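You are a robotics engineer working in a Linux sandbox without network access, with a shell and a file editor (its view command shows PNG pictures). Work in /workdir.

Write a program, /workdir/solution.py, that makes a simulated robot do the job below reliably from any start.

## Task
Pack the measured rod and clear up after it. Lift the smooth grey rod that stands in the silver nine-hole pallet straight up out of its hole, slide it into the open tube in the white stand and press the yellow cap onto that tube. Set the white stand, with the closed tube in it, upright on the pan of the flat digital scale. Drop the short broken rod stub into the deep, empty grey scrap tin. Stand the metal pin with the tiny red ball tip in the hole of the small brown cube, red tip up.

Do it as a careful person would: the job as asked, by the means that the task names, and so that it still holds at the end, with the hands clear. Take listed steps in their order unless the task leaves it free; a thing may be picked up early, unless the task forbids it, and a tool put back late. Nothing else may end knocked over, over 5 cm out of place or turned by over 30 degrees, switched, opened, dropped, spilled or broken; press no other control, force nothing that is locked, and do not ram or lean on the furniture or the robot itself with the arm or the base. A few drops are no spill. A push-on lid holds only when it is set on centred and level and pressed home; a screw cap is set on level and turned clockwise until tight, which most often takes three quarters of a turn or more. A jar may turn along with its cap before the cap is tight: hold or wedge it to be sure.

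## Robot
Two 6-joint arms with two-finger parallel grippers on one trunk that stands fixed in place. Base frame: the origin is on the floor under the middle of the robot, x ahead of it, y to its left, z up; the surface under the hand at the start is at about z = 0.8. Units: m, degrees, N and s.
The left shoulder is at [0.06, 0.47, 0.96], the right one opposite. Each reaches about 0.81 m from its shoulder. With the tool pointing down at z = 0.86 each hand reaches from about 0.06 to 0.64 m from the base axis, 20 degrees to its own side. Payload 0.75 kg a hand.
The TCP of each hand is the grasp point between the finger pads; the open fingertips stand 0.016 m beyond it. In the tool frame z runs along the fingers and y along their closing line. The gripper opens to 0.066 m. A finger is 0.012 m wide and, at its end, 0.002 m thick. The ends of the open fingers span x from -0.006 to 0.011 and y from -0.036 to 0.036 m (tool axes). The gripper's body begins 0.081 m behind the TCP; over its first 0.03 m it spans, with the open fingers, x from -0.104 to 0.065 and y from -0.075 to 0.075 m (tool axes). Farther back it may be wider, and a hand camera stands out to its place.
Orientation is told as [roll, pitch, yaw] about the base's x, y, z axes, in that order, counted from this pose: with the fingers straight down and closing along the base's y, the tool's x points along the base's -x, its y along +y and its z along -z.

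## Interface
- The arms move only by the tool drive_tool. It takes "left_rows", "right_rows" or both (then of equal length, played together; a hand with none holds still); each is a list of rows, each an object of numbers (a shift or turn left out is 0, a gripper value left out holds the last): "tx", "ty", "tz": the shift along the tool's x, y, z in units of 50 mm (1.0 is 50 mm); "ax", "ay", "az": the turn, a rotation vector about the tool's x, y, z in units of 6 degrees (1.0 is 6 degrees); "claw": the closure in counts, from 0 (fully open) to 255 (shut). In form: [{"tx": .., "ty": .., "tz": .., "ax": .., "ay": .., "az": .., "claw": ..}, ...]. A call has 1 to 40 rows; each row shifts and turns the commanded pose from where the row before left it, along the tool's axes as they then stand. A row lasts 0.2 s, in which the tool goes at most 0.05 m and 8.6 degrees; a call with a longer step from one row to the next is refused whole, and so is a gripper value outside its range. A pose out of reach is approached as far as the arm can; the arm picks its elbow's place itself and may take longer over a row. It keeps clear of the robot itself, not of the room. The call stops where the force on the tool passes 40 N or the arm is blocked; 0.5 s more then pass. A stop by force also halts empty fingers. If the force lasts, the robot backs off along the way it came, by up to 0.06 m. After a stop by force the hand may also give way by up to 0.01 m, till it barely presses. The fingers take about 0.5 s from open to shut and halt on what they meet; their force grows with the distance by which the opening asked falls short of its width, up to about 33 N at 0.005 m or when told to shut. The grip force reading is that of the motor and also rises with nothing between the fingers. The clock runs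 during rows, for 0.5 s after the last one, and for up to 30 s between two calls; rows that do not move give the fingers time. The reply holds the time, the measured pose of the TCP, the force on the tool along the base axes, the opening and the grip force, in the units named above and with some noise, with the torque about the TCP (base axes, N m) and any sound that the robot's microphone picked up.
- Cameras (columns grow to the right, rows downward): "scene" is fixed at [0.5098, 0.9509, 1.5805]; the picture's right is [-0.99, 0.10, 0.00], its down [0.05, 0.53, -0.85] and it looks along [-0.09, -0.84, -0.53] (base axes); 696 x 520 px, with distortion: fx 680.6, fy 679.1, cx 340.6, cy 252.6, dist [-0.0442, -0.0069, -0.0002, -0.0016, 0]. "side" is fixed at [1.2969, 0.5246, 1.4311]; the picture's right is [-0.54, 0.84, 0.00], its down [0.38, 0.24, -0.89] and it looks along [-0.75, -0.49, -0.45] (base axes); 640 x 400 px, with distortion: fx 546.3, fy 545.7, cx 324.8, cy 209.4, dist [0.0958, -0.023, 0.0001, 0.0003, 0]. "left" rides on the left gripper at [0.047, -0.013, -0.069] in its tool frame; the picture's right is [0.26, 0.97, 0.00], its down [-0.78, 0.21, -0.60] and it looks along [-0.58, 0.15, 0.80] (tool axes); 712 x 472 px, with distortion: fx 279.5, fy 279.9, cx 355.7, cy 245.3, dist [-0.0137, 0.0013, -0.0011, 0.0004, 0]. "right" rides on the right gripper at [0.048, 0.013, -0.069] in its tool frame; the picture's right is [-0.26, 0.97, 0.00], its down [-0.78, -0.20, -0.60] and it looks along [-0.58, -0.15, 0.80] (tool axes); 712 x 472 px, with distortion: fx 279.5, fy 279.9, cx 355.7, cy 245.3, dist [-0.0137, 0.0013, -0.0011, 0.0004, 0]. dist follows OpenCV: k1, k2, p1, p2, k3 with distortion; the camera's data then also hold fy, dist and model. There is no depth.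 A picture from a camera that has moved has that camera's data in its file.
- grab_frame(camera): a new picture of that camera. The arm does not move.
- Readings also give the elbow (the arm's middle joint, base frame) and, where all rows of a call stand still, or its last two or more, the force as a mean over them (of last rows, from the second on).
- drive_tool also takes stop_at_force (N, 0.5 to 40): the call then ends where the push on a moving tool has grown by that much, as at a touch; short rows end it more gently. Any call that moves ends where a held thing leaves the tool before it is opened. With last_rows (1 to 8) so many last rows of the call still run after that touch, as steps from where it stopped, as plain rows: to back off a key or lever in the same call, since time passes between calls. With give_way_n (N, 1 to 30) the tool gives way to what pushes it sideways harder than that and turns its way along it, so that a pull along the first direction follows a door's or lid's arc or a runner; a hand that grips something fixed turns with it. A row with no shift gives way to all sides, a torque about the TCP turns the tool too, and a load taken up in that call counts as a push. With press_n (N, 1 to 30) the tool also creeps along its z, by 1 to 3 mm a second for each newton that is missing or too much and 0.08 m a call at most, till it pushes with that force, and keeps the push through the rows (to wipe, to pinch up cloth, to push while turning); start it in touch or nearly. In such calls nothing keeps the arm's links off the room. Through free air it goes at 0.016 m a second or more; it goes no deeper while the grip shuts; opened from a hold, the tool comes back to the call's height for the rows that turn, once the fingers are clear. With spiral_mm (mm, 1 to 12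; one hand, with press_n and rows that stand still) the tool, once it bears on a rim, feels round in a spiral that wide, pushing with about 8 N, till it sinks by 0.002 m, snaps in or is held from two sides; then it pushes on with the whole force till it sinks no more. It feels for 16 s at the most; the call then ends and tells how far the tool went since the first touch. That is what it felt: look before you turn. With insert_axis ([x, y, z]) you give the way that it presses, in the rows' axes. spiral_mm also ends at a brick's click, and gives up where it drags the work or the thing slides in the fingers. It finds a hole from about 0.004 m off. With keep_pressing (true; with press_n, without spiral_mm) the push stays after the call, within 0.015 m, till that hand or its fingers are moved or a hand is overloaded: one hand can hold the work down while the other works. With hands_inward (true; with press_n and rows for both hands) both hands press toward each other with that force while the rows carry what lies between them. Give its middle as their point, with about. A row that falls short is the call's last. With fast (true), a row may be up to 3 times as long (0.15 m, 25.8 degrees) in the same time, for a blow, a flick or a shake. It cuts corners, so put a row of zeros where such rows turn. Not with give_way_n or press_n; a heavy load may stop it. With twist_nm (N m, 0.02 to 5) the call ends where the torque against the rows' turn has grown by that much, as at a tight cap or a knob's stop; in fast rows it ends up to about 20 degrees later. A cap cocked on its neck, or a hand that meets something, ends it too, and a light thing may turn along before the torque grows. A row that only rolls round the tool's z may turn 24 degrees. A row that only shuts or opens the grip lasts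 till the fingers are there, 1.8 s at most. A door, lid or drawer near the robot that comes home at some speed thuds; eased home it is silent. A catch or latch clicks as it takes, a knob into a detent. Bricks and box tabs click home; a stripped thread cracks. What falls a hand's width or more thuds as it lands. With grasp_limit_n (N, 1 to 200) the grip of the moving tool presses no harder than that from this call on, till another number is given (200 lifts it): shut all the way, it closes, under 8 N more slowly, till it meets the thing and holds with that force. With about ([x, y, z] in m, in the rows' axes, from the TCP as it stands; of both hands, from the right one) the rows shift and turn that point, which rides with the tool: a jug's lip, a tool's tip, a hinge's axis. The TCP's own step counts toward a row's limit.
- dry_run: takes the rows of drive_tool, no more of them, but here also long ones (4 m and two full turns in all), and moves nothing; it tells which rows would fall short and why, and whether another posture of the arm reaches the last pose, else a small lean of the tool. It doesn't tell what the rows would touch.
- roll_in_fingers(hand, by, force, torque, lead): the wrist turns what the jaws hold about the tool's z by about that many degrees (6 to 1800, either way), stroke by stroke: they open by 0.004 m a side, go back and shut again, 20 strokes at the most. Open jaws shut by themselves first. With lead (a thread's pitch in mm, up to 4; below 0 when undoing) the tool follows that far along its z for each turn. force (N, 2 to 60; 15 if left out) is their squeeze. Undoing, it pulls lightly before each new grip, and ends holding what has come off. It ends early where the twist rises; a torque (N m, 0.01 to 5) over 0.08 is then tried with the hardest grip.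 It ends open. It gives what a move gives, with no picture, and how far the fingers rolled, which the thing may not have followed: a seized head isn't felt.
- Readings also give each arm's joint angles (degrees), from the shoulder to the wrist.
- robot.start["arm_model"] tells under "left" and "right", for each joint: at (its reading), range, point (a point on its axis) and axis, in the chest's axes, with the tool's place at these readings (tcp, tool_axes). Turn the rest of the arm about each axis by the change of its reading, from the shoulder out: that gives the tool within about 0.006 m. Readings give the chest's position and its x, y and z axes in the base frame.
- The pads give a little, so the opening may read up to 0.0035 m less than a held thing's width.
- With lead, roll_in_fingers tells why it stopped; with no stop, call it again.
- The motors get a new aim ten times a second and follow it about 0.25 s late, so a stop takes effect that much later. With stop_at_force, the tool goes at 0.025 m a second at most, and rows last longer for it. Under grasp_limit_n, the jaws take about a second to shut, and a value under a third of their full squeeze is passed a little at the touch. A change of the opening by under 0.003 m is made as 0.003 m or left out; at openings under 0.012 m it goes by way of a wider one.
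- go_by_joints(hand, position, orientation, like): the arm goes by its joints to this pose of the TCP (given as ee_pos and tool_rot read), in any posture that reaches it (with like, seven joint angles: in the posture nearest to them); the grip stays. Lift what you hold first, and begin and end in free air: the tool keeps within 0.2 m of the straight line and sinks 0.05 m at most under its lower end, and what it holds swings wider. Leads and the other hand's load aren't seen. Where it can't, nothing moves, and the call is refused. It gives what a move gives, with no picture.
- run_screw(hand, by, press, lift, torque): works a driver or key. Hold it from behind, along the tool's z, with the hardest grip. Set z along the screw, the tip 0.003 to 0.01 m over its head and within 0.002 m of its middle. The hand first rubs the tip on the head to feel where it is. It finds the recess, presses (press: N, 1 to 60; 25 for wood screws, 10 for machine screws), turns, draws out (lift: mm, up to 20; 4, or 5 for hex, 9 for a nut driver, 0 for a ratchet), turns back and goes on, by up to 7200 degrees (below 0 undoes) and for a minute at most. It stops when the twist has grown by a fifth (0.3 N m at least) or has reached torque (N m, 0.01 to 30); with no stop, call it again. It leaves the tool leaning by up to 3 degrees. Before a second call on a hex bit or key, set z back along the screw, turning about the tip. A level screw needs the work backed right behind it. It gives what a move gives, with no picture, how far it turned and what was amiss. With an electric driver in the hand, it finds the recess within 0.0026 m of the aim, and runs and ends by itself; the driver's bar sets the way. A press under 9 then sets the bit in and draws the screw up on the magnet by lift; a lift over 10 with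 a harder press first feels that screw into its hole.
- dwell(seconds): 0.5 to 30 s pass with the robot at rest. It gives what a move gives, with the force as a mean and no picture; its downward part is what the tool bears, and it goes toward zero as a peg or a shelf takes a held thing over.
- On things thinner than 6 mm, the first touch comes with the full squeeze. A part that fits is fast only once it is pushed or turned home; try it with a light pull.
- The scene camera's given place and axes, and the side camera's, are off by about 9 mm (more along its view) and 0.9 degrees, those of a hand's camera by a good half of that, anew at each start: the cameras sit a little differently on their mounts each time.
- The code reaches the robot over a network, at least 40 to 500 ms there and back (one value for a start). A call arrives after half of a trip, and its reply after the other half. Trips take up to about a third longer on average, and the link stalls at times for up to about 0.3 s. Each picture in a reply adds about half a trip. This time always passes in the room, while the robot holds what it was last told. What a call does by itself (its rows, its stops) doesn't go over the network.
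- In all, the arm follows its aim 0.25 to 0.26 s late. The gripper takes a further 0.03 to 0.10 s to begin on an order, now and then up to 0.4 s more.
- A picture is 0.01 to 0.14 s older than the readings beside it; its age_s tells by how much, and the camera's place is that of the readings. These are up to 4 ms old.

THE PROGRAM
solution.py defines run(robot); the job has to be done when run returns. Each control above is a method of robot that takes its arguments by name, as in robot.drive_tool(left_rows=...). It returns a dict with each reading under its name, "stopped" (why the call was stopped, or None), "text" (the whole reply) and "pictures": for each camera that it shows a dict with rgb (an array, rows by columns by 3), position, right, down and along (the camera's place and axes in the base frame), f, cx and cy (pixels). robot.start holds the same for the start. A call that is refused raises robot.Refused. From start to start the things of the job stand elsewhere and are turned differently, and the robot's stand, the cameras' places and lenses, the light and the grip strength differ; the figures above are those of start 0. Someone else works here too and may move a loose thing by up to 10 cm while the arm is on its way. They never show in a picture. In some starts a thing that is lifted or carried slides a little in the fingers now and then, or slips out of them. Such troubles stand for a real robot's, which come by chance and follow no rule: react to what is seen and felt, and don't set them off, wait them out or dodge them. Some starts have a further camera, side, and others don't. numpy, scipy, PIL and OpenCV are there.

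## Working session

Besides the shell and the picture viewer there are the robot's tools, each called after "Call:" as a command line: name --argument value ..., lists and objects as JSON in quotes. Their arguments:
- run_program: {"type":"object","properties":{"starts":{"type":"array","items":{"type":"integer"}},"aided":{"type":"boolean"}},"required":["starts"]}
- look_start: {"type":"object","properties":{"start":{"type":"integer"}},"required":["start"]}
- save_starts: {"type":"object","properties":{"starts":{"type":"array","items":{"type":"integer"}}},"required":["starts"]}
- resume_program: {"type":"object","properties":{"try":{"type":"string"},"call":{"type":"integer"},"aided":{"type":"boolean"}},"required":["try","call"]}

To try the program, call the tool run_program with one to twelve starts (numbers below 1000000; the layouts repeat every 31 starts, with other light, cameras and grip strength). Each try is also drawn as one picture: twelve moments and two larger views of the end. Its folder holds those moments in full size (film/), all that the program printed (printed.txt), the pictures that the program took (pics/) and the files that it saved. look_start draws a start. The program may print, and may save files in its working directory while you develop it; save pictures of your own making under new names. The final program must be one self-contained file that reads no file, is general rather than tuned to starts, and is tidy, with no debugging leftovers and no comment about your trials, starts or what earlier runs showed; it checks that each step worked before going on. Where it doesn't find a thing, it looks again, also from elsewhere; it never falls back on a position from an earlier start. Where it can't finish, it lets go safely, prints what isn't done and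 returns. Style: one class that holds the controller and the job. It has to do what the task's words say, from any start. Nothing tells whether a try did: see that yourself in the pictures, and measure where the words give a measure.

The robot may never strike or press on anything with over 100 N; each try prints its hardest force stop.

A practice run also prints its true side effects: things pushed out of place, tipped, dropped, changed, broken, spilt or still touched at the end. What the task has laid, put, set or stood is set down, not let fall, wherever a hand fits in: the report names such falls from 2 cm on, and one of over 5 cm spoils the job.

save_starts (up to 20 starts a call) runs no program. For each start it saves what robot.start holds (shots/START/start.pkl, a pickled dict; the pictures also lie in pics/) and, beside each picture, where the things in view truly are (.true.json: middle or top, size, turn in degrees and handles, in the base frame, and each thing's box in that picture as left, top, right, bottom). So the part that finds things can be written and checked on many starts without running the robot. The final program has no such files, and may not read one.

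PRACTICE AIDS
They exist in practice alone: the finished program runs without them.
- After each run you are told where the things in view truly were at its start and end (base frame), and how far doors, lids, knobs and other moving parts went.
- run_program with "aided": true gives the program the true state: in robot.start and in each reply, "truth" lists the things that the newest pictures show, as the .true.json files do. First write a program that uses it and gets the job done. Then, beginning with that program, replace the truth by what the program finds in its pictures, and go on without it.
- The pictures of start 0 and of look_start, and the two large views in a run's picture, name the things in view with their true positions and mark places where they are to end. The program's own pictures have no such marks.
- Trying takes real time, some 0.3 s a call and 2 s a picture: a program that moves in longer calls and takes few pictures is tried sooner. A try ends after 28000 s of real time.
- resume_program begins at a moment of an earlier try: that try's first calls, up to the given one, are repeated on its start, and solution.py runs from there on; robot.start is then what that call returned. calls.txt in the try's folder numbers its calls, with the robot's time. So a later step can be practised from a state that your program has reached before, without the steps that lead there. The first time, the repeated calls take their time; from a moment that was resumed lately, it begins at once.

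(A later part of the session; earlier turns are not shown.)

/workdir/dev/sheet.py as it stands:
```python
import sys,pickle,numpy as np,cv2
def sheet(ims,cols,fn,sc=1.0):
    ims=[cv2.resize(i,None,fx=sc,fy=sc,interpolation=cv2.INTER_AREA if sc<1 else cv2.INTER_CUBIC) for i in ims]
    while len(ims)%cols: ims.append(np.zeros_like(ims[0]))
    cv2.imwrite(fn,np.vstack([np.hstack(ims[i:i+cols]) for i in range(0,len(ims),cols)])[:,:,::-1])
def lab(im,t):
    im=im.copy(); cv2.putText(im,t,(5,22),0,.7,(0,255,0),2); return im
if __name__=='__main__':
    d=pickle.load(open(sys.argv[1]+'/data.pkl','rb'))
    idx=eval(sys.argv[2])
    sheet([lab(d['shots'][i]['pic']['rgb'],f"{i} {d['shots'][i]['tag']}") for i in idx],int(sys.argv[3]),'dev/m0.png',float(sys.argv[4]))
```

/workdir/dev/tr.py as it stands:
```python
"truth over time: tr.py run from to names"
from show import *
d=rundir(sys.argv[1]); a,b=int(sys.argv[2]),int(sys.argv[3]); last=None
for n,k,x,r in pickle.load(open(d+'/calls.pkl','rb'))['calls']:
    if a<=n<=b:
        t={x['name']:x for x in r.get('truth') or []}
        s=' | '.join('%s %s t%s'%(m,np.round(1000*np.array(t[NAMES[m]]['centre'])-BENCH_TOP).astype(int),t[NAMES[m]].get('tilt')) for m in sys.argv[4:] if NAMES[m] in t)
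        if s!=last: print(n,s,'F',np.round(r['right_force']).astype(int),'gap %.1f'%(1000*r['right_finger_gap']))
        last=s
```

```bash
cd /workdir/dev; W=170 ./lg 17_7 54 136
```

```text
54 . r 12 [598.3 -92.8 207.9] lag [0.5 2.8 1.1] gap 9.2 Fz -8 
55 PIC 22 r scale 1.00 stand 0.98 tube 0.95 rod 0.84 | rod in hand [52.3 0.2 68.3] ax [39.2 -0.0]
55 > enter right rod tube 0 0 0
55 > slide right 12
56 . r 2 [597.6 -90.4 198.0] lag [0.2 1.4 -0.4] gap 9.2 Fz -4 miss [0.5 -1.5 2.4] rot [0.2 -0.3 0.1] 
56 < slide -2.4 
56 > slide right 5
57 . r 2 [597.7 -92.0 188.5] lag [1.3 -0.7 22.0] gap 9.2 Fz 0 miss [1.6 0.6 -1.2] rot [-0.2 -0.6 0.2] 
57 < slide 1.2 
58 PIC 23 r scale 1.00 stand 0.91 tube 0.97 rod 0.76 | rod in hand [52.2 0.1 68.4] ax [39.1 -0.0]
58 > slide right 1.5
59 . r 1 [598.3 -91.3 187.4] lag [1.1 -1.4 24.1] gap 9.2 Fz 2 miss [-0.0 -0.5 -10.0] rot [0.2 -0.0 0.0] 
60 . r 1 [599.3 -92.4 184.9] lag [-0.9 0.6 24.8] gap 9.2 Fz 1 miss [-0.4 1.7 -7.5] rot [-0.5 -0.1 -0.1] 
61 . r 1 [597.5 -90.2 182.0] lag [0.8 -1.9 26.2] gap 9.2 Fz 2 miss [-0.2 -1.9 -4.6] rot [0.3 0.2 0.1] 
62 . r 1 [598.5 -92.0 181.7] lag [1.5 -2.0 17.3] gap 9.2 Fz -1 miss [-0.1 0.4 -4.3] rot [0.1 0.2 0.1] 
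63 . r 1 [598.3 -92.1 181.4] lag [-0.0 1.6 4.8] gap 9.2 Fz 0 miss [0.2 0.3 -4.0] rot [-0.2 0.1 -0.4] 
63 < slide 4.0 
63 > slide right 2
64 . r 1 [598.2 -92.0 181.2] lag [-0.1 1.7 1.8] gap 9.2 Fz 0 miss [0.0 -0.1 -6.3] rot [0.0 -0.1 0.3] 
65 . r 1 [598.4 -92.1 180.0] lag [-0.3 1.6 2.3] gap 9.2 Fz 5 miss [-0.1 0.1 -5.1] rot [-0.1 0.0 0.3] 
66 . r 1 [599.0 -91.9 176.0] lag [-0.7 1.1 3.0] gap 9.2 Fz 5 miss [-0.6 0.2 -1.2] rot [-0.1 0.2 -0.2] 
67 . r 1 [598.8 -91.8 175.6] lag [-1.1 0.3 1.2] gap 9.2 Fz 3 miss [-0.5 -0.0 -0.8] rot [-0.0 0.2 -0.2] 
68 . r 1 [597.3 -92.7 171.6] lag [-0.2 0.8 3.3] gap 9.2 Fz 4 miss [1.3 -0.1 3.3] rot [0.1 -0.4 0.2] 
68 < slide -3.3 
69 PIC 24 r scale 1.00 stand 0.88 tube 0.88 rod 0.93 | rod in hand [54.8 0.1 66.8] ax [41.4 -0.0]
69 < enter True 
69 JOINTS enter rod [ 33 39 56 10 47 -17]
69 TRIAL rod s 0 0 0 ok True depth -9 at [599.0 -92.0]
69 > relax right
70 . r 1 [596.6 -92.8 170.6] lag [0.9 0.2 8.0] gap 9.2 Fz -2 
70 > slide right 8
71 . r 2 [596.1 -93.1 175.7] lag [1.5 0.3 23.2] gap 9.2 Fz -2 miss [0.7 0.0 10.9] rot [0.1 -0.4 0.0] 
72 . r 3 [596.3 -93.3 180.2] lag [1.2 0.9 27.3] gap 9.2 Fz -4 miss [0.6 0.3 6.4] rot [-0.0 -0.5 -0.1] 
73 . r 2 [597.2 -92.9 184.7] lag [0.3 0.9 29.8] gap 9.2 Fz -7 miss [-0.4 0.5 1.8] rot [-0.0 -0.2 -0.0] 
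74 . r 1 [597.0 -92.9 185.2] lag [-1.4 0.7 27.5] gap 9.2 Fz -1 miss [-0.2 0.3 1.3] rot [-0.0 -0.2 -0.0] 
75 . r 1 [596.6 -92.9 185.6] lag [-1.2 1.1 28.7] gap 9.2 Fz -1 miss [0.1 0.1 0.9] rot [0.0 -0.2 0.0] 
76 . r 1 [596.3 -92.6 186.0] lag [-0.9 1.0 29.4] gap 9.2 Fz -6 miss [0.2 -0.3 0.5] rot [-0.0 -0.1 -0.1] 
77 . r 1 [596.7 -92.1 189.7] lag [0.4 -0.0 31.3] gap 9.2 Fz -10 miss [-0.5 -0.4 -3.2] rot [-0.0 0.1 -0.0] 
77 < slide -3.2 
77 > enter right rod tube 0 0 0
77 > slide right 12
77 < slide -11.8 
77 > slide right 5
77 < slide 1.2 
78 PIC 25 r scale 1.00 stand 0.94 tube 1.00 rod 0.86 | rod in hand [57.0 0.2 65.0] ax [43.3 -0.0]
78 > slide right 1.5
79 . r 1 [597.9 -91.3 186.8] lag [0.4 -2.4 29.2] gap 9.2 Fz 1 miss [1.7 -0.4 -8.2] rot [0.2 -1.1 0.0] 
80 . r 1 [598.0 -92.3 185.7] lag [0.5 -1.8 28.8] gap 9.2 Fz -1 miss [0.8 0.7 -7.1] rot [-0.1 -0.2 0.1] 
81 . r 1 [598.4 -91.2 186.5] lag [1.2 -1.9 9.6] gap 9.2 Fz 2 miss [-0.9 -0.4 -8.0] rot [0.1 0.3 0.2] 
82 . r 1 [598.6 -93.5 185.0] lag [-0.3 0.5 5.1] gap 9.2 Fz -2 miss [1.1 2.1 -6.4] rot [-0.3 -0.3 -0.0] 
82 < slide 6.4 
82 > slide right 2
83 . r 1 [598.5 -93.5 184.8] lag [0.5 1.0 3.0] gap 9.2 Fz 1 miss [0.1 -0.1 -8.7] rot [-0.0 -0.0 -0.0] 
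84 . r 1 [598.7 -93.5 184.3] lag [0.3 0.9 0.9] gap 9.2 Fz 5 miss [-0.1 0.1 -8.2] rot [-0.2 0.1 -0.1] 
85 . r 1 [598.3 -93.4 181.7] lag [1.2 -0.1 0.9] gap 9.2 Fz 5 miss [0.2 -0.2 -5.6] rot [-0.1 0.1 -0.0] 
86 . r 1 [598.2 -92.8 181.0] lag [1.6 -1.1 -0.9] gap 9.2 Fz 1 miss [-0.1 -0.9 -4.9] rot [0.0 0.3 0.1] 
87 . r 1 [598.7 -93.6 180.4] lag [1.2 -1.3 -2.7] gap 9.2 Fz 3 miss [-0.1 0.1 -4.3] rot [0.1 0.2 -0.2] 
88 . r 1 [599.2 -93.8 179.9] lag [-0.2 0.6 -5.0] gap 9.2 Fz 7 miss [-0.4 0.5 -3.8] rot [-0.1 0.3 -0.1] 
89 . r 1 [599.6 -93.0 179.3] lag [-1.8 0.2 -7.2] gap 9.2 Fz 8 miss [-1.2 0.1 -3.3] rot [0.1 0.6 0.3] 
90 . r 1 [599.4 -93.0 179.3] lag [-2.9 -0.4 -9.9] gap 9.2 Fz 4 miss [-1.0 -0.0 -3.3] rot [-0.1 0.5 0.1] 
91 . r 1 [599.1 -93.2 179.3] lag [-3.4 -0.8 -12.3] gap 9.2 Fz 5 miss [-0.6 -0.0 -3.3] rot [0.0 0.4 -0.1] 
92 . r 1 [598.8 -93.5 179.3] lag [-3.7 -0.8 -14.8] gap 9.2 Fz 6 miss [-0.2 0.1 -3.2] rot [-0.2 0.3 -0.1] 
92 < slide 3.2 
93 PIC 26 r scale 1.00 stand 0.92 tube 0.97 rod 0.91 | rod in hand [57.0 0.1 65.0] ax [43.4 -0.0]
93 > relax right
94 . r 1 [597.8 -93.0 179.9] lag [0.6 -0.1 6.7] gap 9.2 Fz -4 
94 > slide right 8
95 . r 2 [597.2 -93.5 182.0] lag [1.2 0.1 26.5] gap 9.2 Fz -5 miss [0.8 0.1 11.6] rot [0.1 -0.6 -0.1] 
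96 . r 3 [597.9 -93.4 187.4] lag [0.3 0.7 29.6] gap 9.2 Fz -2 miss [0.1 0.4 6.1] rot [-0.1 -0.4 -0.2] 
97 . r 2 [598.4 -93.2 190.6] lag [-0.4 0.7 33.1] gap 9.2 Fz -10 miss [-0.3 0.5 2.9] rot [0.0 -0.4 -0.2] 
98 . r 1 [597.7 -92.5 193.9] lag [-1.3 -0.0 28.8] gap 9.2 Fz 1 miss [-0.1 -0.5 -0.4] rot [0.1 0.0 0.2] 
98 < slide -0.4 
98 < enter False 
98 JOINTS enter rod [ 33 36 60 11 43 -19]
98 TRIAL rod s 0 0 0 ok False depth 14 at [600.0 -90.0]
98 > enter right rod tube 0 0 0
98 > slide right 12
98 < slide -7.2 
98 > slide right 5
99 . r 2 [598.7 -92.7 191.4] lag [1.4 -0.9 2.7] gap 9.2 Fz 3 miss [-0.3 1.0 -3.3] rot [-0.3 0.3 0.1] 
100 . r 1 [598.6 -92.6 191.2] lag [1.3 -0.5 -1.0] gap 9.2 Fz 1 miss [-0.3 0.8 -3.1] rot [-0.2 0.3 0.1] 
101 . r 1 [599.2 -92.6 189.7] lag [0.1 0.5 -3.1] gap 9.2 Fz 6 miss [-0.9 1.1 -1.6] rot [-0.2 0.4 0.1] 
102 . r 1 [599.1 -92.2 185.9] lag [-0.0 2.3 3.0] gap 9.2 Fz -6 miss [0.2 0.3 2.2] rot [0.1 -0.3 -0.2] 
102 < slide -2.2 
103 PIC 27 r scale 1.00 stand 0.95 tube 0.96 rod 0.69 | rod in hand [56.9 0.1 65.0] ax [43.4 -0.0]
103 > slide right 1.5
104 . r 1 [598.8 -91.5 179.9] lag [-2.4 0.5 26.5] gap 9.2 Fz 1 miss [-0.3 -0.5 -1.7] rot [0.4 -0.3 -0.2] 
105 . r 1 [598.3 -91.8 179.6] lag [-2.6 0.6 25.3] gap 9.2 Fz 1 miss [0.2 0.1 -1.5] rot [0.0 -0.3 0.1] 
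106 . r 1 [597.8 -91.7 179.4] lag [-2.6 0.9 24.1] gap 9.2 Fz 2 miss [-0.4 -0.2 -1.3] rot [-0.2 0.4 0.1] 
107 . r 1 [597.5 -91.7 179.2] lag [1.7 -0.5 3.5] gap 9.2 Fz -3 miss [-0.0 -0.7 -1.1] rot [-0.0 0.3 -0.1] 
107 < slide 1.1 
107 > slide right 2
108 . r 1 [598.5 -91.4 178.8] lag [-0.3 -1.6 -2.4] gap 9.2 Fz 9 miss [-1.1 0.3 -3.3] rot [-0.0 0.6 -0.0] 
109 . r 1 [597.4 -91.9 178.9] lag [-2.0 0.3 -4.9] gap 9.2 Fz 1 miss [0.2 0.1 -3.3] rot [-0.2 0.0 -0.1] 
110 . r 1 [597.3 -91.8 179.1] lag [-0.6 -1.0 -7.8] gap 9.2 Fz 6 miss [0.2 -0.0 -3.5] rot [-0.1 0.0 0.0] 
110 < slide 3.5 
111 PIC 28 r scale 1.00 stand 0.92 tube 1.00 rod 0.90 | rod in hand [56.9 0.1 65.0] ax [43.4 -0.0]
111 > relax right
112 . r 1 [597.7 -91.7 179.1] lag [0.3 -0.1 7.1] gap 9.2 Fz -2 
112 > slide right 8
113 . r 2 [597.1 -92.3 183.5] lag [0.8 0.2 24.8] gap 9.2 Fz -1 miss [0.9 0.2 9.6] rot [0.1 -0.7 0.0] 
114 . r 3 [598.2 -92.2 188.0] lag [-0.4 0.8 28.9] gap 9.2 Fz -2 miss [-0.1 0.7 5.0] rot [-0.1 -0.5 -0.1] 
115 . r 2 [597.0 -91.0 189.7] lag [-0.0 0.3 33.1] gap 9.2 Fz -9 miss [0.2 -1.0 3.4] rot [0.3 -0.2 0.1] 
116 . r 1 [597.8 -91.5 192.6] lag [0.2 -0.9 34.1] gap 9.2 Fz -11 miss [-0.2 -0.1 0.5] rot [0.0 -0.1 -0.0] 
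116 < slide 0.5 
116 < enter False 
116 JOINTS enter rod [ 33 36 61 12 42 -18]
116 > enter right rod tube 0 0 0
116 > slide right 12
116 < slide -8.3 
116 > slide right 5
117 . r 2 [598.3 -92.3 191.9] lag [0.1 0.8 2.5] gap 9.2 Fz 5 miss [-0.5 0.2 -4.0] rot [-0.1 0.4 -0.3] 
118 . r 2 [598.6 -92.3 191.4] lag [-0.7 1.6 -1.6] gap 9.2 Fz 3 miss [-1.0 1.1 -3.5] rot [-0.2 0.5 0.2] 
118 < slide 3.5 
119 PIC 29 r scale 1.00 stand 0.95 tube 0.94 rod 0.71 | rod in hand [56.8 0.1 65.1] ax [43.3 -0.0]
119 > slide right 1.5
120 . r 1 [598.3 -91.9 190.6] lag [-0.1 2.4 1.8] gap 9.2 Fz -3 miss [-0.7 0.5 -12.7] rot [-0.0 0.3 0.3] 
121 . r 1 [597.1 -91.9 188.6] lag [0.8 2.5 1.9] gap 9.2 Fz -5 miss [1.3 -0.4 -10.7] rot [0.2 -0.3 0.2] 
122 . r 1 [598.1 -91.4 186.8] lag [-0.4 1.3 -1.8] gap 9.2 Fz 6 miss [-0.6 -0.3 -8.9] rot [-0.2 0.2 -0.1] 
123 . r 1 [597.5 -91.3 185.1] lag [1.5 -1.3 -1.9] gap 9.2 Fz -0 miss [0.2 -1.1 -7.2] rot [0.1 -0.0 -0.3] 
124 . r 1 [597.6 -91.6 183.9] lag [1.9 -1.6 -2.5] gap 9.2 Fz 4 miss [0.4 -0.7 -6.0] rot [0.1 -0.1 -0.3] 
125 . r 1 [598.0 -91.9 179.8] lag [1.7 -1.5 -0.3] gap 9.2 Fz 4 miss [0.0 0.3 -1.9] rot [-0.1 -0.0 0.1] 
126 . r 1 [598.4 -92.2 179.8] lag [1.1 -1.1 -2.2] gap 9.2 Fz 6 miss [-0.4 0.8 -1.9] rot [-0.2 0.2 0.1] 
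127 . r 1 [598.3 -91.3 179.5] lag [0.3 -1.6 -4.1] gap 9.2 Fz 7 miss [-0.8 -0.2 -1.6] rot [0.0 0.2 0.1] 
127 < slide 1.6 
127 > slide right 2
128 . r 1 [598.5 -91.4 179.5] lag [0.5 -1.5 -6.3] gap 9.2 Fz 7 miss [-0.2 0.1 -4.1] rot [0.1 0.1 0.1] 
129 . r 1 [599.4 -91.2 179.2] lag [-1.5 -0.7 -8.5] gap 9.2 Fz 9 miss [-1.0 0.4 -3.9] rot [-0.0 0.5 -0.0] 
130 . r 1 [599.2 -91.2 179.0] lag [-3.6 -0.7 -11.6] gap 9.2 Fz 11 miss [-0.9 0.4 -3.7] rot [-0.1 0.5 -0.1] 
130 < slide 3.7 
131 PIC 30 r scale 1.00 stand 0.92 tube 0.97 rod 0.90 | rod in hand [56.8 0.1 65.1] ax [43.3 -0.0]
131 > relax right
132 . r 1 [598.3 -91.6 178.9] lag [0.3 -0.2 6.9] gap 9.2 Fz 1 
132 > slide right 8
133 . r 2 [598.3 -91.5 186.8] lag [0.3 -0.5 21.1] gap 9.2 Fz -8 miss [-0.0 -0.1 6.0] rot [0.1 -0.4 0.2] 
134 . r 2 [599.0 -91.5 188.6] lag [-0.7 -0.4 25.9] gap 9.2 Fz -4 miss [-0.6 0.4 4.2] rot [-0.0 -0.3 -0.2] 
135 . r 2 [598.5 -91.6 189.1] lag [-1.1 -0.1 30.0] gap 9.2 Fz -1 miss [-0.1 0.2 3.7] rot [-0.0 -0.4 -0.2] 
136 . r 1 [598.3 -90.9 192.3] lag [-1.2 -0.7 30.9] gap 9.2 Fz -6 miss [-0.3 -0.6 0.4] rot [0.1 -0.0 0.2] 
136 < slide 0.4 
136 < enter False 
136 JOINTS enter rod [ 33 36 60 12 41 -18]
136 > enter right rod tube 0 2 2
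136 > slide right 12
136 < slide -8.4 
136 > slide right 5
```

```bash
cd /workdir/dev; W=170 ./lg 17_7 271 349
```

```text
271 . r 1 [468.0 -72.0 24.1] lag [4.5 5.8 23.8] gap 24.6 Fz -8 miss [0.8 -0.4 0.4] rot [-0.2 -0.3 0.0] 
271 < slide 0.4 
271 < pick right 
271 JOINTS pick cap [ 54 42 79 -41 48 82]
271 > bring right cap tube 139.2
272 . r 22 [597.5 -89.6 154.5] lag [1.2 -3.1 7.4] gap 24.6 Fz 5 
273 PIC 50 r scale 1.00 rod 0.91 stand 0.99 tube 0.89 cap 0.83 | cap in hand [9.4 -0.3 15.9] ax [34.6 2.1]
273 > enter right cap tube -12 -2 8
273 > slide right 12
274 . r 4 [593.7 -92.0 135.6] lag [-0.7 -0.1 25.5] gap 24.6 Fz -1 miss [0.4 0.3 -3.3] rot [1.3 -3.3 -1.0] 
275 . r 1 [592.2 -91.9 132.6] lag [-0.5 0.5 25.1] gap 24.6 Fz -2 miss [0.7 -0.2 -0.5] rot [0.1 -0.7 -0.5] 
275 < slide 0.5 
275 > slide right 5
276 . r 2 [591.6 -91.7 128.3] lag [-0.1 0.1 1.5] gap 24.6 Fz 3 miss [0.8 -0.7 -9.3] rot [0.3 0.0 0.2] 
277 . r 2 [592.7 -92.1 127.7] lag [-0.6 0.5 -3.4] gap 24.6 Fz 5 miss [0.1 0.4 -8.7] rot [0.1 0.3 -0.2] 
278 . r 2 [593.0 -91.8 124.3] lag [-1.2 0.6 -5.5] gap 24.6 Fz 5 miss [-0.4 0.3 -5.4] rot [0.1 0.4 -0.0] 
279 . r 2 [592.0 -91.5 118.5] lag [-0.7 0.4 -5.2] gap 24.6 Fz 6 miss [0.3 -0.5 0.5] rot [-0.1 0.1 0.0] 
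279 < slide -0.5 
280 PIC 51 r scale 1.00 stand 1.00 tube 0.91 cap 0.78 | cap in hand [9.5 -0.3 15.8] ax [34.6 2.1]
280 > slide right 1.5
281 . r 1 [591.7 -91.2 115.3] lag [1.8 -2.5 -4.1] gap 24.6 Fz 3 miss [0.5 -0.9 -6.3] rot [0.0 -0.1 0.2] 
282 . r 1 [592.3 -92.6 112.0] lag [1.9 -1.9 -3.2] gap 24.6 Fz 2 miss [1.0 0.5 -3.0] rot [-0.1 -0.4 0.1] 
283 . r 1 [593.0 -91.5 111.4] lag [1.2 -2.1 -4.6] gap 24.6 Fz 5 miss [-0.4 0.0 -2.4] rot [0.1 -0.1 -0.1] 
284 . r 1 [593.3 -91.2 110.9] lag [-0.0 -1.9 -5.9] gap 24.6 Fz 7 miss [-0.9 -0.1 -1.9] rot [0.1 0.2 -0.2] 
285 . r 1 [593.7 -91.5 110.5] lag [-1.5 -2.0 -7.6] gap 24.6 Fz 8 miss [-1.1 0.6 -1.6] rot [-0.2 0.5 0.1] 
286 . r 1 [593.7 -91.6 110.3] lag [-2.9 -2.5 -9.6] gap 24.6 Fz 6 miss [-1.0 0.7 -1.4] rot [-0.2 0.4 0.3] 
286 < slide 1.4 
287 . r 9 [600.2 -90.4 111.3] lag [2.8 -3.8 -7.6] gap 24.6 Fz 4 
288 . r 5 [603.5 -89.4 111.3] lag [3.9 -6.2 -8.2] gap 24.6 Fz 3 
289 . r 4 [605.6 -90.3 112.1] lag [3.7 -7.9 -9.9] gap 24.6 Fz 3 
289 > slide right 2
290 . r 1 [606.2 -90.0 111.5] lag [1.8 -9.1 -15.6] gap 24.6 Fz 9 miss [-0.7 0.1 -4.5] rot [0.2 0.3 -0.1] 
291 . r 1 [606.0 -90.4 111.5] lag [-0.5 -7.2 -18.3] gap 24.6 Fz 9 miss [-0.3 0.3 -4.4] rot [-0.2 0.2 0.2] 
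292 . r 1 [605.9 -90.2 111.6] lag [0.0 -7.9 -20.6] gap 24.6 Fz 12 miss [-0.3 0.1 -4.5] rot [-0.1 0.2 0.0] 
292 < slide 4.5 
293 PIC 52 r scale 1.00 stand 1.00 tube 0.00!57 cap 0.81 | cap in hand [9.5 -0.3 15.8] ax [34.7 1.9]
293 > relax right
294 . r 1 [606.4 -88.6 114.3] lag [-0.2 -1.1 4.1] gap 24.6 Fz -3 
294 > slide right 8
295 . r 2 [605.4 -88.8 116.3] lag [1.8 -0.2 24.4] gap 24.6 Fz -6 miss [0.9 -0.4 8.3] rot [0.0 -0.4 -0.1] 
296 . r 3 [606.5 -88.9 122.5] lag [1.6 -0.5 26.9] gap 24.6 Fz -4 miss [0.1 0.3 2.0] rot [-0.2 -0.4 0.2] 
297 . r 1 [605.2 -88.1 121.7] lag [1.8 -1.8 26.0] gap 24.6 Fz -1 miss [0.7 -1.2 2.9] rot [0.3 -0.5 -0.2] 
298 . r 1 [606.1 -88.7 123.3] lag [2.3 -2.4 27.6] gap 24.6 Fz -1 miss [0.3 -0.1 1.3] rot [-0.0 -0.1 0.2] 
299 . r 1 [607.2 -88.9 128.5] lag [2.4 -1.5 28.0] gap 24.6 Fz -8 miss [-0.5 0.7 -3.9] rot [-0.2 -0.0 -0.0] 
299 < slide -3.9 
299 < enter False 
299 JOINTS enter cap [35 45 52 -1 48 3]
299 TRIAL cap x -12 -2 8 ok False depth 17 at [602.0 -91.0]
299 > enter right cap tube -16 -2 8
299 > slide right 12
299 < slide -4.0 
299 > slide right 5
300 . r 4 [595.5 -91.4 129.4] lag [-1.9 1.3 17.6] gap 24.6 Fz 1 miss [-2.6 1.5 -10.6] rot [1.8 -2.2 -1.3] 
301 . r 2 [591.3 -90.3 125.2] lag [-1.0 0.4 16.6] gap 24.6 Fz -1 miss [-0.5 -1.4 -6.5] rot [0.7 -0.6 -0.3] 
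301 < slide 6.5 
302 PIC 53 r scale 1.00 stand 1.00 tube 0.93 cap 0.78 | cap in hand [9.5 -0.2 15.6] ax [34.7 1.8]
302 > slide right 1.5
303 . r 1 [592.9 -89.8 124.1] lag [3.2 -1.6 -3.2] gap 24.6 Fz 4 miss [1.3 -1.9 -15.6] rot [0.2 0.2 -0.2] 
304 . r 1 [595.7 -90.1 124.2] lag [2.2 -2.7 -5.6] gap 24.6 Fz 2 miss [-0.7 0.1 -15.7] rot [0.1 0.2 0.2] 
304 < slide 15.7 
304 > slide right 2
305 . r 1 [596.5 -90.5 124.0] lag [-0.5 -3.2 -11.8] gap 24.6 Fz 8 miss [-0.4 0.8 -18.0] rot [-0.2 0.2 0.0] 
306 . r 1 [596.0 -89.3 123.8] lag [-1.2 -3.7 -14.3] gap 24.6 Fz 9 miss [-0.7 -0.5 -17.8] rot [0.2 0.3 -0.1] 
307 . r 1 [596.7 -90.0 123.6] lag [-2.7 -3.6 -16.7] gap 24.6 Fz 11 miss [-0.8 0.6 -17.6] rot [-0.0 0.4 -0.2] 
307 < slide 17.6 
308 PIC 54 r scale 1.00 stand 1.00 tube 0.92 cap 0.78 | cap in hand [9.5 -0.2 15.6] ax [34.6 1.7]
308 > relax right
309 . r 1 [596.1 -89.2 123.6] lag [0.7 -0.2 6.8] gap 24.6 Fz -0 
309 > slide right 8
309 < slide -0.2 
309 < enter False 
309 JOINTS enter cap [ 38 38 73 -25 23 21]
309 TRIAL cap x -16 -2 8 ok False depth 13 at [604.0 -90.0]
309 > enter right cap tube -12 -1 6
309 > slide right 12
309 < slide -6.6 
309 > slide right 5
310 . r 2 [598.6 -88.9 116.6] lag [3.0 -1.6 -0.3] gap 24.6 Fz -0 miss [1.0 -1.1 1.0] rot [-0.3 0.5 0.3] 
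310 < slide -1.0 
311 PIC 55 r scale 1.00 stand 1.00 tube 0.91 cap 0.78 | cap in hand [9.5 -0.2 15.6] ax [34.6 1.6]
311 > slide right 1.5
312 . r 1 [598.3 -89.0 113.6] lag [2.2 -2.3 -0.0] gap 24.6 Fz 0 miss [-1.5 -0.1 -6.0] rot [0.2 0.1 -0.3] 
313 . r 1 [597.5 -89.7 111.4] lag [-0.1 -0.3 13.2] gap 24.6 Fz 1 miss [-0.4 0.2 -3.7] rot [-0.1 -0.1 0.4] 
314 . r 1 [597.3 -89.1 111.4] lag [0.5 -2.1 11.8] gap 24.6 Fz 1 miss [-0.8 -0.5 -3.8] rot [0.0 0.5 0.2] 
315 . r 1 [596.6 -89.6 111.7] lag [2.2 -2.5 -2.6] gap 24.6 Fz 1 miss [0.2 -0.7 -4.0] rot [0.1 0.0 -0.3] 
315 < slide 4.0 
316 . r 8 [603.5 -87.8 113.1] lag [3.4 -5.2 -4.9] gap 24.6 Fz 2 
317 . r 4 [606.6 -90.6 113.0] lag [3.3 -4.8 -5.1] gap 24.6 Fz 2 
318 . r 2 [608.4 -90.4 112.4] lag [2.2 -4.5 -5.2] gap 24.6 Fz 2 
318 > slide right 2
319 . r 1 [609.4 -89.4 111.6] lag [-0.1 -6.4 -10.7] gap 24.6 Fz 11 miss [-1.4 -0.2 -5.9] rot [0.2 0.7 -0.2] 
320 . r 1 [608.7 -91.2 111.7] lag [0.6 -3.9 -9.0] gap 24.6 Fz 2 miss [0.2 0.9 -6.0] rot [-0.3 -0.1 0.2] 
321 . r 1 [607.9 -89.6 111.3] lag [-0.2 -5.4 -14.8] gap 24.6 Fz 9 miss [0.0 -1.0 -5.6] rot [0.2 -0.1 -0.1] 
322 . r 1 [609.2 -89.1 111.3] lag [-0.6 -7.6 -17.2] gap 24.6 Fz 14 miss [-1.4 -0.7 -5.6] rot [0.1 0.4 -0.1] 
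323 . r 1 [610.0 -89.5 110.5] lag [-2.4 -8.8 -19.0] gap 24.6 Fz 13 miss [-1.8 0.2 -4.8] rot [-0.3 0.7 -0.2] 
324 . r 1 [608.6 -89.4 110.6] lag [-2.7 -9.9 -21.6] gap 24.6 Fz 11 miss [-0.7 -0.7 -4.9] rot [0.1 0.3 0.2] 
324 < slide 4.9 
325 PIC 56 r scale 1.00 stand 1.00 tube 0.89 cap 0.72 | cap in hand [9.6 -0.2 15.5] ax [34.7 1.5]
325 > relax right
326 . r 1 [607.8 -87.9 111.0] lag [1.6 -0.7 6.7] gap 24.6 Fz -4 
326 > slide right 8
327 . r 2 [607.5 -85.1 117.2] lag [2.8 -3.0 23.0] gap 24.6 Fz -6 miss [-1.4 -2.6 6.0] rot [0.4 0.1 0.3] 
328 . r 2 [607.9 -88.2 120.3] lag [3.7 -3.7 26.5] gap 24.6 Fz -7 miss [0.1 0.3 2.9] rot [-0.0 -0.5 0.3] 
329 . r 1 [608.2 -88.6 120.7] lag [1.5 -2.8 25.2] gap 24.6 Fz -0 miss [0.1 0.8 2.5] rot [-0.2 -0.5 0.1] 
330 . r 1 [606.9 -88.2 121.1] lag [1.8 -2.1 27.3] gap 24.6 Fz -1 miss [0.9 -0.3 2.1] rot [0.1 -0.3 -0.6] 
331 . r 1 [607.2 -88.2 123.0] lag [3.7 -1.2 32.2] gap 24.6 Fz -6 miss [0.6 -0.1 0.1] rot [0.0 -0.0 0.0] 
331 < slide 0.1 
331 < enter False 
331 JOINTS enter cap [35 46 52 0 48 0]
331 TRIAL cap x -12 -1 6 ok False depth 12 at [603.0 -91.0]
331 > enter right cap tube -8 -2 8
331 > slide right 12
331 < slide -8.5 
331 > slide right 5
332 . r 2 [603.2 -90.7 120.6] lag [-0.4 0.7 25.8] gap 24.6 Fz -1 miss [-1.8 2.6 -2.3] rot [1.2 -1.6 -0.8] 
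333 . r 1 [599.5 -89.3 118.4] lag [0.4 0.4 25.7] gap 24.6 Fz -3 miss [0.0 -0.4 -0.2] rot [0.2 -0.1 -0.2] 
333 < slide 0.2 
334 PIC 57 r scale 1.00 stand 1.00 tube 0.81 cap 0.82 | cap in hand [9.8 -0.3 14.7] ax [39.0 1.2]
334 > slide right 1.5
335 . r 1 [598.4 -90.1 117.1] lag [0.4 1.0 25.5] gap 24.6 Fz -4 miss [0.7 -0.1 -9.4] rot [0.0 -1.5 0.1] 
336 . r 1 [597.0 -89.3 115.7] lag [2.0 0.0 25.4] gap 24.6 Fz -5 miss [1.0 -1.6 -8.2] rot [0.1 -0.0 0.1] 
337 . r 1 [598.7 -90.6 116.6] lag [4.5 -0.6 4.3] gap 24.6 Fz 2 miss [0.2 0.6 -9.1] rot [-0.2 0.3 0.0] 
338 . r 1 [600.3 -89.2 119.7] lag [2.2 -1.8 -1.3] gap 24.6 Fz 0 miss [-1.9 0.3 -12.2] rot [0.2 0.5 -0.3] 
338 < slide 12.2 
338 > slide right 2
339 . r 1 [599.9 -90.0 117.1] lag [1.1 -2.2 -5.0] gap 24.6 Fz 6 miss [0.8 0.4 -12.1] rot [-0.1 0.2 0.2] 
340 . r 1 [600.0 -89.1 114.0] lag [2.4 -0.9 -0.2] gap 24.6 Fz 0 miss [0.2 -0.3 -9.0] rot [0.2 -0.2 0.0] 
341 . r 1 [600.8 -88.9 112.2] lag [-0.3 -1.5 -4.7] gap 24.6 Fz 5 miss [-0.6 -0.0 -7.2] rot [-0.0 0.1 -0.0] 
342 . r 1 [600.9 -89.0 111.9] lag [-1.0 -1.8 -6.9] gap 24.6 Fz 8 miss [-0.7 0.2 -6.9] rot [-0.1 0.2 -0.0] 
343 . r 1 [601.1 -88.6 111.7] lag [-1.8 -2.6 -9.2] gap 24.6 Fz 8 miss [-1.1 0.0 -6.7] rot [-0.0 0.5 0.0] 
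344 . r 1 [600.2 -88.2 111.4] lag [-2.1 -4.5 -12.1] gap 24.3 Fz 6 miss [-0.5 -0.9 -6.4] rot [0.2 0.3 -0.0] 
344 < slide 6.4 
345 PIC 58 r scale 1.00 stand 1.00 tube 0.90 cap 0.76 | cap in hand [9.9 -0.2 14.6] ax [40.1 1.0]
345 > relax right
346 . r 1 [600.1 -87.7 111.6] lag [1.2 -0.1 6.8] gap 24.3 Fz -2 
346 > slide right 8
347 . r 2 [598.7 -86.7 112.4] lag [3.5 -0.2 28.3] gap 24.3 Fz -6 miss [0.5 -1.6 10.1] rot [0.5 -0.5 0.3] 
348 . r 3 [600.2 -87.5 119.7] lag [3.1 -0.5 29.7] gap 24.3 Fz -10 miss [-0.2 -0.1 2.8] rot [-0.0 -0.5 -0.0] 
349 . r 1 [600.5 -87.4 122.6] lag [1.3 -1.9 25.8] gap 24.3 Fz -3 miss [-0.5 -0.0 -0.2] rot [0.1 -0.1 0.0] 
349 < slide -0.2 
349 < enter False 
349 JOINTS enter cap [36 39 70 -9 26 7]
349 TRIAL cap x -8 -2 8 ok False depth 12 at [603.0 -90.0]
349 > enter right cap tube -14 -0.5 -0.5
349 > slide right 12
349 < slide -6.1 
349 > slide right 5
```

```bash
cd /workdir/dev; for s in 22 27 0 11 4; do echo "== $s"; grep "SETBACK\|STOPPED\|> weigh_stand\|> scrap_stub\|> stand_pin\|NOTE\|JOINTS.*stand" ../runs/017_start$s/log.txt | cut -c1-110 | awk '{k=$0; sub(/^ *[0-9]+ +/,"",k); if(k!=p) print; p=k}' | head -24; done
```

```text
== 22
278    NOTE heard snap
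391    NOTE heard pop
410   NOTE heard snap
427   NOTE heard pop
446    NOTE heard snap
459 > weigh_stand
476  JOINTS pick stand [ 47  34  91 -45  40  82]
477   STOPPED stopped in row 5 (right hand): the held thing left the tool; the commanded pose is now the measu
477  SETBACK the stand slipped out of the fingers
477 > weigh_stand
505  JOINTS pick stand [ 48  31  98 -46  36  81]
516  JOINTS release stand [ 37  38  63  26  52 -50]
517 > scrap_stub
586  SETBACK the stub was not where it had been
586 > scrap_stub
595  SETBACK the stub was not where it had been
595 > scrap_stub
604  SETBACK the stub was not where it had been
604 > scrap_stub
613  SETBACK the stub was not where it had been
613 > scrap_stub
622  SETBACK the stub was not where it had been
622 > stand_pin
== 27
199    NOTE heard snap
259   NOTE heard pop
292    NOTE heard snap
339 > weigh_stand
354  JOINTS pick stand [ 27  21 115 -55  23  76]
356  SETBACK the scale was not where it had been
368 JOINTS release stand [ 26  27  93 -43  48  82]
369 > weigh_stand
383  JOINTS pick stand [ 25  33  94 -48  43  87]
385  SETBACK the scale was not where it had been
396 JOINTS release stand [ 22  33  83 -40  50  75]
397 > weigh_stand
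412  JOINTS pick stand [ 21  39  83 -43  46  78]
414  SETBACK the scale was not where it had been
425 JOINTS release stand [ 25  32  85 -41  50  78]
426 > weigh_stand
441  JOINTS pick stand [ 23  37  85 -45  46  81]
443  SETBACK the scale was not where it had been
454 JOINTS release stand [ 26  27  94 -44  48  83]
455 > weigh_stand
470  JOINTS pick stand [ 25  33  93 -47  44  87]
472  SETBACK the scale was not where it had been
483 JOINTS release stand [ 26  27  94 -44  48  83]
484 > weigh_stand
== 0
182    NOTE heard snap
227    NOTE heard pop
388   NOTE heard snap
392 > weigh_stand
409  JOINTS pick stand [ 49  47  72 -52  52  94]
411  SETBACK the scale was not where it had been
412 STOPPED stopped in row 5 (right hand): the force on the tool passed its limit at 40 N (the readings are fr
414 STOPPED stopped in row 4 (right hand): the force on the tool passed its limit at 40 N (the readings are fr
415 STOPPED stopped in row 6 (right hand): the force on the tool passed its limit at 40 N (the readings are fr
416 STOPPED stopped in row 4 (right hand): the force on the tool passed its limit at 40 N (the readings are fr
419 STOPPED stopped in row 5 (right hand): the force on the tool passed its limit at 40 N (the readings are fr
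420 STOPPED stopped in row 3 (right hand): the force on the tool passed its limit at 40 N (the readings are fr
421 STOPPED stopped in row 5 (right hand): the force on the tool passed its limit at 40 N (the readings are fr
435  NOTE heard thud
436  NOTE heard thud, thud
436 JOINTS release stand [  46   33   88   57   57 -105]
437 > weigh_stand
464  SETBACK the stand was not found
464 > weigh_stand
490  SETBACK the stand was not found
490 > scrap_stub
548  SETBACK the stub was not found
548 > scrap_stub
576  SETBACK the stub was not found
== 11
341   NOTE heard snap
345 > weigh_stand
362  JOINTS pick stand [ 48  42  81 -56  39  91]
363   STOPPED stopped in row 6 (right hand): the held thing left the tool; the commanded pose is now the measu
363  SETBACK the stand slipped out of the fingers
363 > weigh_stand
394  JOINTS pick stand [ 48  43  81 -57  41  95]
396  SETBACK the scale was not where it had been
397 STOPPED stopped in row 6 (right hand): the force on the tool passed its limit at 40 N (the readings are fr
398 STOPPED stopped in row 5 (right hand): the force on the tool passed its limit at 40 N (the readings are fr
399 STOPPED stopped in row 4 (right hand): the force on the tool passed its limit at 40 N (the readings are fr
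400 STOPPED stopped in row 5 (right hand): the force on the tool passed its limit at 40 N (the readings are fr
401 STOPPED stopped in row 6 (right hand): the force on the tool passed its limit at 40 N (the readings are fr
412  NOTE heard thud, thud
413 JOINTS release stand [ 48  37  82  53  57 -98]
414 > weigh_stand
441  SETBACK the stand was not found
441 > weigh_stand
467  SETBACK the stand was not found
467 > weigh_stand
493  SETBACK the stand was not found
493 > scrap_stub
547  SETBACK the stub was not found
547 > scrap_stub
== 4
331   NOTE heard snap
358   NOTE heard pop
380   NOTE heard snap
429  SETBACK the tube was not found
433  SETBACK the cap slipped out of the fingers
460  SETBACK the cap was not found
488 > scrap_stub
542  SETBACK the stub was not found
542 > scrap_stub
576  SETBACK the stub was not found
576 > scrap_stub
604  SETBACK the stub was not found
604 > scrap_stub
632  SETBACK the stub was not found
632 > scrap_stub
660  SETBACK the stub was not found
660 > scrap_stub
688  SETBACK the stub was not found
688 > stand_pin
707  SETBACK the pin was not where it had been
707 > stand_pin
```

```bash
cd /workdir/dev; W=190 ./lg 17_11 345 413 "> slide\|< slide" | head -75; python3 tr.py 17_11 358 413 stand scale | head -30
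```

```text
345 PIC 56 r scale 1.00 cap 0.92!20 
345 > weigh_stand
345 > confirm scale
346 . r 19 [288.1 -430.7 273.7] lag [-2.6 0.7 1.1] gap 48.0 Fz 6 
347 . l 20 [538.8 66.4 147.1] lag [-2.9 -0.2 -9.0] gap 66.0 Fz 7 
348 PIC 57 l stand 1.00!21 scale 1.00 
348 < confirm True 
348 > pick stand 8
348 > plan stand
349 . l 20 [288.3 430.8 273.5] lag [-2.3 -1.0 0.8] gap 66.0 Fz 5 
350 . r 24 [536.0 -104.3 71.2] lag [-1.7 -2.7 -7.6] gap 60.0 Fz 5 
351 PIC 58 r cap 0.72 tube 0.00!44 stand 0.95 
351 > steer right
352 . r 1 [536.7 -104.7 59.0] lag [-0.6 -4.3 -8.1] gap 60.0 Fz 6 miss [-0.0 -1.7 -0.1] rot [0.1 0.0 -0.1] 
353 . r 4 [537.9 -106.5 45.0] lag [-1.3 -3.9 -9.1] gap 60.0 Fz 6 miss [0.5 0.4 -8.3] rot [0.1 0.1 -0.1] 
354 . r 3 [537.6 -107.2 34.7] lag [-0.1 0.3 -4.5] gap 60.0 Fz 5 miss [1.2 0.7 2.0] rot [-0.1 -0.1 0.3] 
355 PIC 59 r cap 0.58 tube 0.44!23 stand 0.82 
356 . r 2 [537.6 -106.4 30.6] lag [-0.0 1.2 -4.1] gap 60.0 Fz 6 miss [0.6 0.2 -0.8] rot [-0.2 -0.1 -0.2] 
357 . r 1 [537.3 -106.2 27.6] lag [-0.2 1.0 -3.3] gap 60.0 Fz 6 miss [0.6 -0.2 2.2] rot [-0.3 -0.1 0.1] 
358 . r 0 [537.5 -105.9 27.5] lag [-0.4 0.7 -3.2] gap 39.8 Fz 6 
359 PIC 60 r stand 0.78 tube 0.45!33 | stand in hand [2.0 0.2 37.0] ax [45.0 -0.4]
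360 . r 2 [537.4 -105.8 28.1] lag [2.6 3.3 25.6] gap 39.8 Fz -10 miss [0.1 -0.1 7.4] rot [-0.1 -0.5 0.5] 
361 . r 2 [534.8 -108.2 29.2] lag [2.6 3.6 28.4] gap 39.8 Fz -14 miss [3.7 -0.5 6.3] rot [-0.6 -0.7 0.4] 
362 . r 2 [536.6 -106.1 36.0] lag [6.1 5.2 32.8] gap 39.8 Fz -14 miss [0.7 -0.5 -0.6] rot [-0.1 -0.2 0.2] 
362 < pick right cpu 1.6
362 JOINTS pick stand [ 48 42 81 -56 39 91]
362 > bring right stand scale 50.0
363 STOPPED stopped in row 6 (right hand): the held thing left the tool; the commanded pose is now the measured one
363 SETBACK the stand slipped out of the fingers
363 > weigh_stand
363 > search stand
364 . r 19 [464.8 -151.9 234.3] lag [2.0 -0.8 12.8] gap 66.0 Fz -4 
365 PIC 61 r pallet 0.91 scale 1.00!19 tin 0.84!14 stub 0.97 
366 . r 14 [284.7 -430.3 275.4] lag [5.3 1.0 -2.7] gap 66.0 Fz -5 
367 . l 16 [445.1 41.5 225.3] lag [-1.2 -1.7 0.6] gap 66.0 Fz -8 
368 PIC 62 l pallet 0.87 scale 0.99 cube 1.00 stub 0.94 
369 . l 11 [519.1 117.5 175.1] lag [-0.8 -0.9 -4.4] gap 66.0 Fz 6 
370 PIC 63 l pallet 0.89 scale 0.97 cube 0.98 pin 0.65 stub 0.95 
371 . l 17 [290.1 432.7 271.8] lag [-3.5 -1.4 2.4] gap 66.0 Fz 6 
372 . r 13 [534.8 -264.0 236.3] lag [4.3 4.8 -5.9] gap 66.0 Fz -4 
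373 PIC 64 r scale 0.96 stub 0.93 
373 > find stand
373 < find True 
373 > confirm stand
374 . r 14 [515.0 -133.6 173.0] lag [2.9 0.9 -9.4] gap 66.0 Fz 3 
375 PIC 65 r scale 0.92 cap 0.89 stand 0.98 
375 < confirm True 
375 > confirm scale
376 . r 16 [284.3 -429.8 273.7] lag [1.2 -0.1 1.0] gap 66.0 Fz 5 
377 . l 20 [538.6 68.2 143.5] lag [-3.4 -2.0 -4.7] gap 66.0 Fz 7 
378 PIC 66 l stand 1.00 scale 1.00 
378 < confirm True 
378 > pick stand 8
378 > plan stand
379 . l 20 [287.0 430.0 272.2] lag [-0.3 0.5 1.4] gap 66.0 Fz 4 
380 . r 24 [529.7 -104.0 72.6] lag [1.5 -2.1 -9.1] gap 60.0 Fz 7 
381 PIC 67 r cap 0.68 tube 0.88!38 stand 0.98 
381 > steer right
382 . r 2 [532.3 -105.9 58.7] lag [4.3 0.5 -5.5] gap 60.0 Fz 5 miss [0.7 0.3 -0.2] rot [-0.0 -0.1 0.4] 
383 . r 4 [533.2 -106.4 43.8] lag [0.3 0.4 -8.7] gap 60.0 Fz 5 miss [0.4 1.4 -6.7] rot [-0.2 0.1 -0.0] 
384 . r 2 [532.0 -106.0 35.4] lag [0.2 1.4 -7.5] gap 60.0 Fz 5 miss [0.9 0.2 1.7] rot [-0.4 -0.1 -0.2] 
385 PIC 68 r cap 0.98!18 tube 0.91 stand 0.86 
386 . r 2 [532.3 -104.5 32.1] lag [1.4 -1.5 -8.6] gap 60.0 Fz 6 miss [-0.4 -0.6 -2.2] rot [-0.0 -0.1 -0.0] 
387 . r 1 [533.1 -104.5 30.5] lag [0.6 -2.5 -10.1] gap 60.0 Fz 3 miss [-0.8 0.1 -0.6] rot [0.1 0.0 -0.1] 
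388 . r 1 [532.4 -105.6 27.9] lag [0.1 -1.3 -8.8] gap 60.0 Fz 4 miss [0.3 0.3 2.0] rot [0.2 0.1 0.3] 
389 . r 0 [532.2 -105.8 27.4] lag [0.3 -1.1 -8.3] gap 39.8 Fz 5 
390 PIC 69 r stand 0.75 cap 0.55 tube 0.94 | stand in hand [1.9 0.2 36.4] ax [45.1 -0.0]
391 . r 2 [530.7 -106.6 28.1] lag [5.4 3.4 21.3] gap 39.8 Fz -11 miss [1.7 -0.6 7.3] rot [-0.2 -0.5 0.3] 
392 . r 2 [529.5 -107.7 29.1] lag [8.3 5.4 29.0] gap 39.8 Fz -14 miss [3.3 -0.8 6.3] rot [-0.5 -1.0 0.6] 
393 . r 2 [532.2 -106.5 34.0] lag [8.0 6.7 31.6] gap 39.8 Fz -14 miss [0.6 0.5 1.4] rot [-0.3 -0.2 -0.2] 
394 . r 1 [533.4 -105.7 37.3] lag [4.5 4.2 25.9] gap 39.8 Fz -14 miss [-0.8 0.9 -2.0] rot [0.0 0.4 -0.3] 
394 < pick right cpu 1.5
394 JOINTS pick stand [ 48 43 81 -57 41 95]
394 > bring right stand scale 50.0
395 . r 22 [552.2 14.7 71.0] lag [3.1 0.0 -1.2] gap 39.8 Fz 3 
358 stand [ 559 -101   20] t0 | scale [570  49   9] t0 F [-11 -11   6] gap 39.8
361 stand [ 557 -104   21] t1 | scale [570  49   9] t0 F [ 16  17 -14] gap 39.8
362 stand [ 559 -102   29] t0 | scale [570  49   9] t0 F [  3   4 -14] gap 39.8
363 stand [ 554 -102   20] t0 | scale [570  49   9] t0 F [8 8 2] gap 0.0
366 stand [ 554 -102   20] t0 F [-6  0 -5] gap 66.0
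367 stand [ 554 -102   20] t0 | scale [570  49   9] t0 F [-4 -1 -4] gap 66.0
371 stand [ 554 -102   20] t0 F [-4  0 -3] gap 66.0
374 stand [ 554 -102   20] t0 | scale [570  49   9] t0 F [-1 -2  3] gap 66.0
376 stand [ 554 -102   20] t0 F [13  4  5] gap 66.0
377 stand [ 554 -102   20] t0 | scale [570  49   9] t0 F [9 1 3] gap 66.0
379 stand [ 554 -102   20] t0 F [8 1 2] gap 66.0
380 stand [ 554 -102   20] t0 | scale [570  49   9] t0 F [1 4 7] gap 60.0
389 stand [ 554 -103   20] t0 | scale [570  49   9] t0 F [-4 -4  5] gap 39.8
391 stand [ 552 -103   21] t0 | scale [570  49   9] t0 F [  8   8 -11] gap 39.8
392 stand [ 551 -105   21] t1 | scale [570  49   9] t0 F [  0   0 -14] gap 39.8
393 stand [ 554 -104   26] t0 | scale [570  49   9] t0 F [  2   1 -14] gap 39.8
394 stand [ 555 -103   30] t1 | scale [570  49   9] t0 F [ 12  13 -14] gap 39.8
395 stand [565  36  63] t1 | scale [570  49   9] t0 F [3 4 3] gap 39.8
397 stand [555  31  65] t7 | scale [570  49   9] t0 F [-8 -8 -3] gap 39.8
398 stand [548  23  66] t11 | scale [570  49   9] t0 F [8 7 1] gap 39.8
399 stand [540  15  58] t14 | scale [570  49   9] t0 F [9 8 0] gap 39.8
400 stand [529  13  59] t17 | scale [570  49   9] t0 F [2 3 0] gap 39.8
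401 stand [507  12  63] t20 | scale [570  49   9] t0 F [-8 -6 -1] gap 39.8
402 stand [300  47  45] t1 | scale [570  49   9] t0 F [4 2 2] gap 39.8
403 stand [298  49  40] t0 | scale [570  49   9] t0 F [0 2 2] gap 39.8
404 stand [296  48  37] t0 | scale [570  49   9] t0 F [3 1 2] gap 39.8
405 stand [295  47  31] t0 | scale [570  49   9] t0 F [-7 -6  1] gap 39.8
406 stand [296  47  28] t0 | scale [570  49   9] t0 F [-7 -7  3] gap 39.8
407 stand [296  48  23] t0 | scale [570  49   9] t0 F [2 0 2] gap 39.8
408 stand [296  48  20] t0 | scale [570  49   9] t0 F [5 2 4] gap 39.8
```

```bash
cd /workdir/dev; W=250 ./lg 17_11 396 413 "> slide\|< slide" | cut -c1-230 | grep -v "^40[3-9]"; python3 show.py "17_11:70,71 17_27:60,61" 2 1; grep "PIC" ../runs/017_start27/log.txt | sed -n 56,62p; python3 tr.py 17_11 408 416 stand
```

```text
396 PIC 70 r cap 0.67 tube 0.99 stand 0.68 | stand in hand [1.9 0.3 36.3] ax [44.9 -0.1]
396 SETBACK the scale was not where it had been
397 STOPPED stopped in row 6 (right hand): the force on the tool passed its limit at 40 N (the readings are from after the stop); the commanded pose is now the measured one
397 . r 22 [542.7 9.9 75.1] lag [0.0 0.0 0.0] gap 39.8 Fz -3 
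398 STOPPED stopped in row 5 (right hand): the force on the tool passed its limit at 40 N (the readings are from after the stop); the commanded pose is now the measured one
398 . r 22 [536.0 2.5 78.1] lag [0.0 0.0 0.0] gap 39.8 Fz 1 
399 STOPPED stopped in row 4 (right hand): the force on the tool passed its limit at 40 N (the readings are from after the stop); the commanded pose is now the measured one
399 . r 22 [528.8 -4.8 71.4] lag [0.0 0.0 0.0] gap 39.8 Fz 0 
400 STOPPED stopped in row 5 (right hand): the force on the tool passed its limit at 40 N (the readings are from after the stop); the commanded pose is now the measured one
400 . r 24 [518.2 -7.3 72.9] lag [0.0 0.0 0.0] gap 39.8 Fz 0 
401 STOPPED stopped in row 6 (right hand): the force on the tool passed its limit at 40 N (the readings are from after the stop); the commanded pose is now the measured one
401 . r 24 [498.7 -8.5 78.8] lag [0.0 0.0 0.0] gap 39.8 Fz -1 
402 . r 23 [316.4 23.6 53.2] lag [-5.2 -0.5 -2.1] gap 39.8 Fz 2 
410 . r 2 [313.6 26.9 27.4] lag [-5.6 -2.0 -8.1] gap 39.8 Fz 6 miss [-2.9 -1.0 -20.4] rot [-0.3 0.1 0.7] 
410 > release right stand 40
410 > relax right
411 . r 1 [315.7 27.4 27.7] lag [-0.7 0.7 5.3] gap 39.8 Fz -1 
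412 NOTE heard thud, thud
412 . r 0 [316.0 27.5 27.9] lag [-1.0 0.6 5.1] gap 59.8 Fz -1 
413 . r 5 [324.5 17.3 81.7] lag [-0.3 -1.1 16.9] gap 59.8 Fz -8 
413 JOINTS release stand [ 48 37 82 53 57 -98]
339  PIC 56 r tube 1.00!32 cap 0.99 
341   PIC 57 r stand 0.00!62 cap 0.86 tube 0.00!46 scale 1.00 
343   PIC 58 r cap 0.82 tube 0.92 stand 0.98 
347   PIC 59 r tube 0.58!20 stand 0.96 
351   PIC 60 r stand 0.95 tube 0.91!40 | stand in hand [3.5 0.0 33.5] ax [34.8 0.0]
356   PIC 61 r tube 0.90 stand 0.80 | stand in hand [3.5 0.0 33.5] ax [34.7 0.1]
369 PIC 62 r cap 0.83 tube 0.82 stand 0.90 
408 stand [296  48  20] t0 F [5 2 4] gap 39.8
410 stand [297  51  20] t1 F [-13 -16   6] gap 39.8
411 stand [299  51  20] t1 F [-8 -9 -1] gap 39.8
412 stand [ 302  297 -721] t47 F [-7 -7 -1] gap 59.8
413 stand [ 439  740 -780] t0 F [ 3  6 -8] gap 59.8
```

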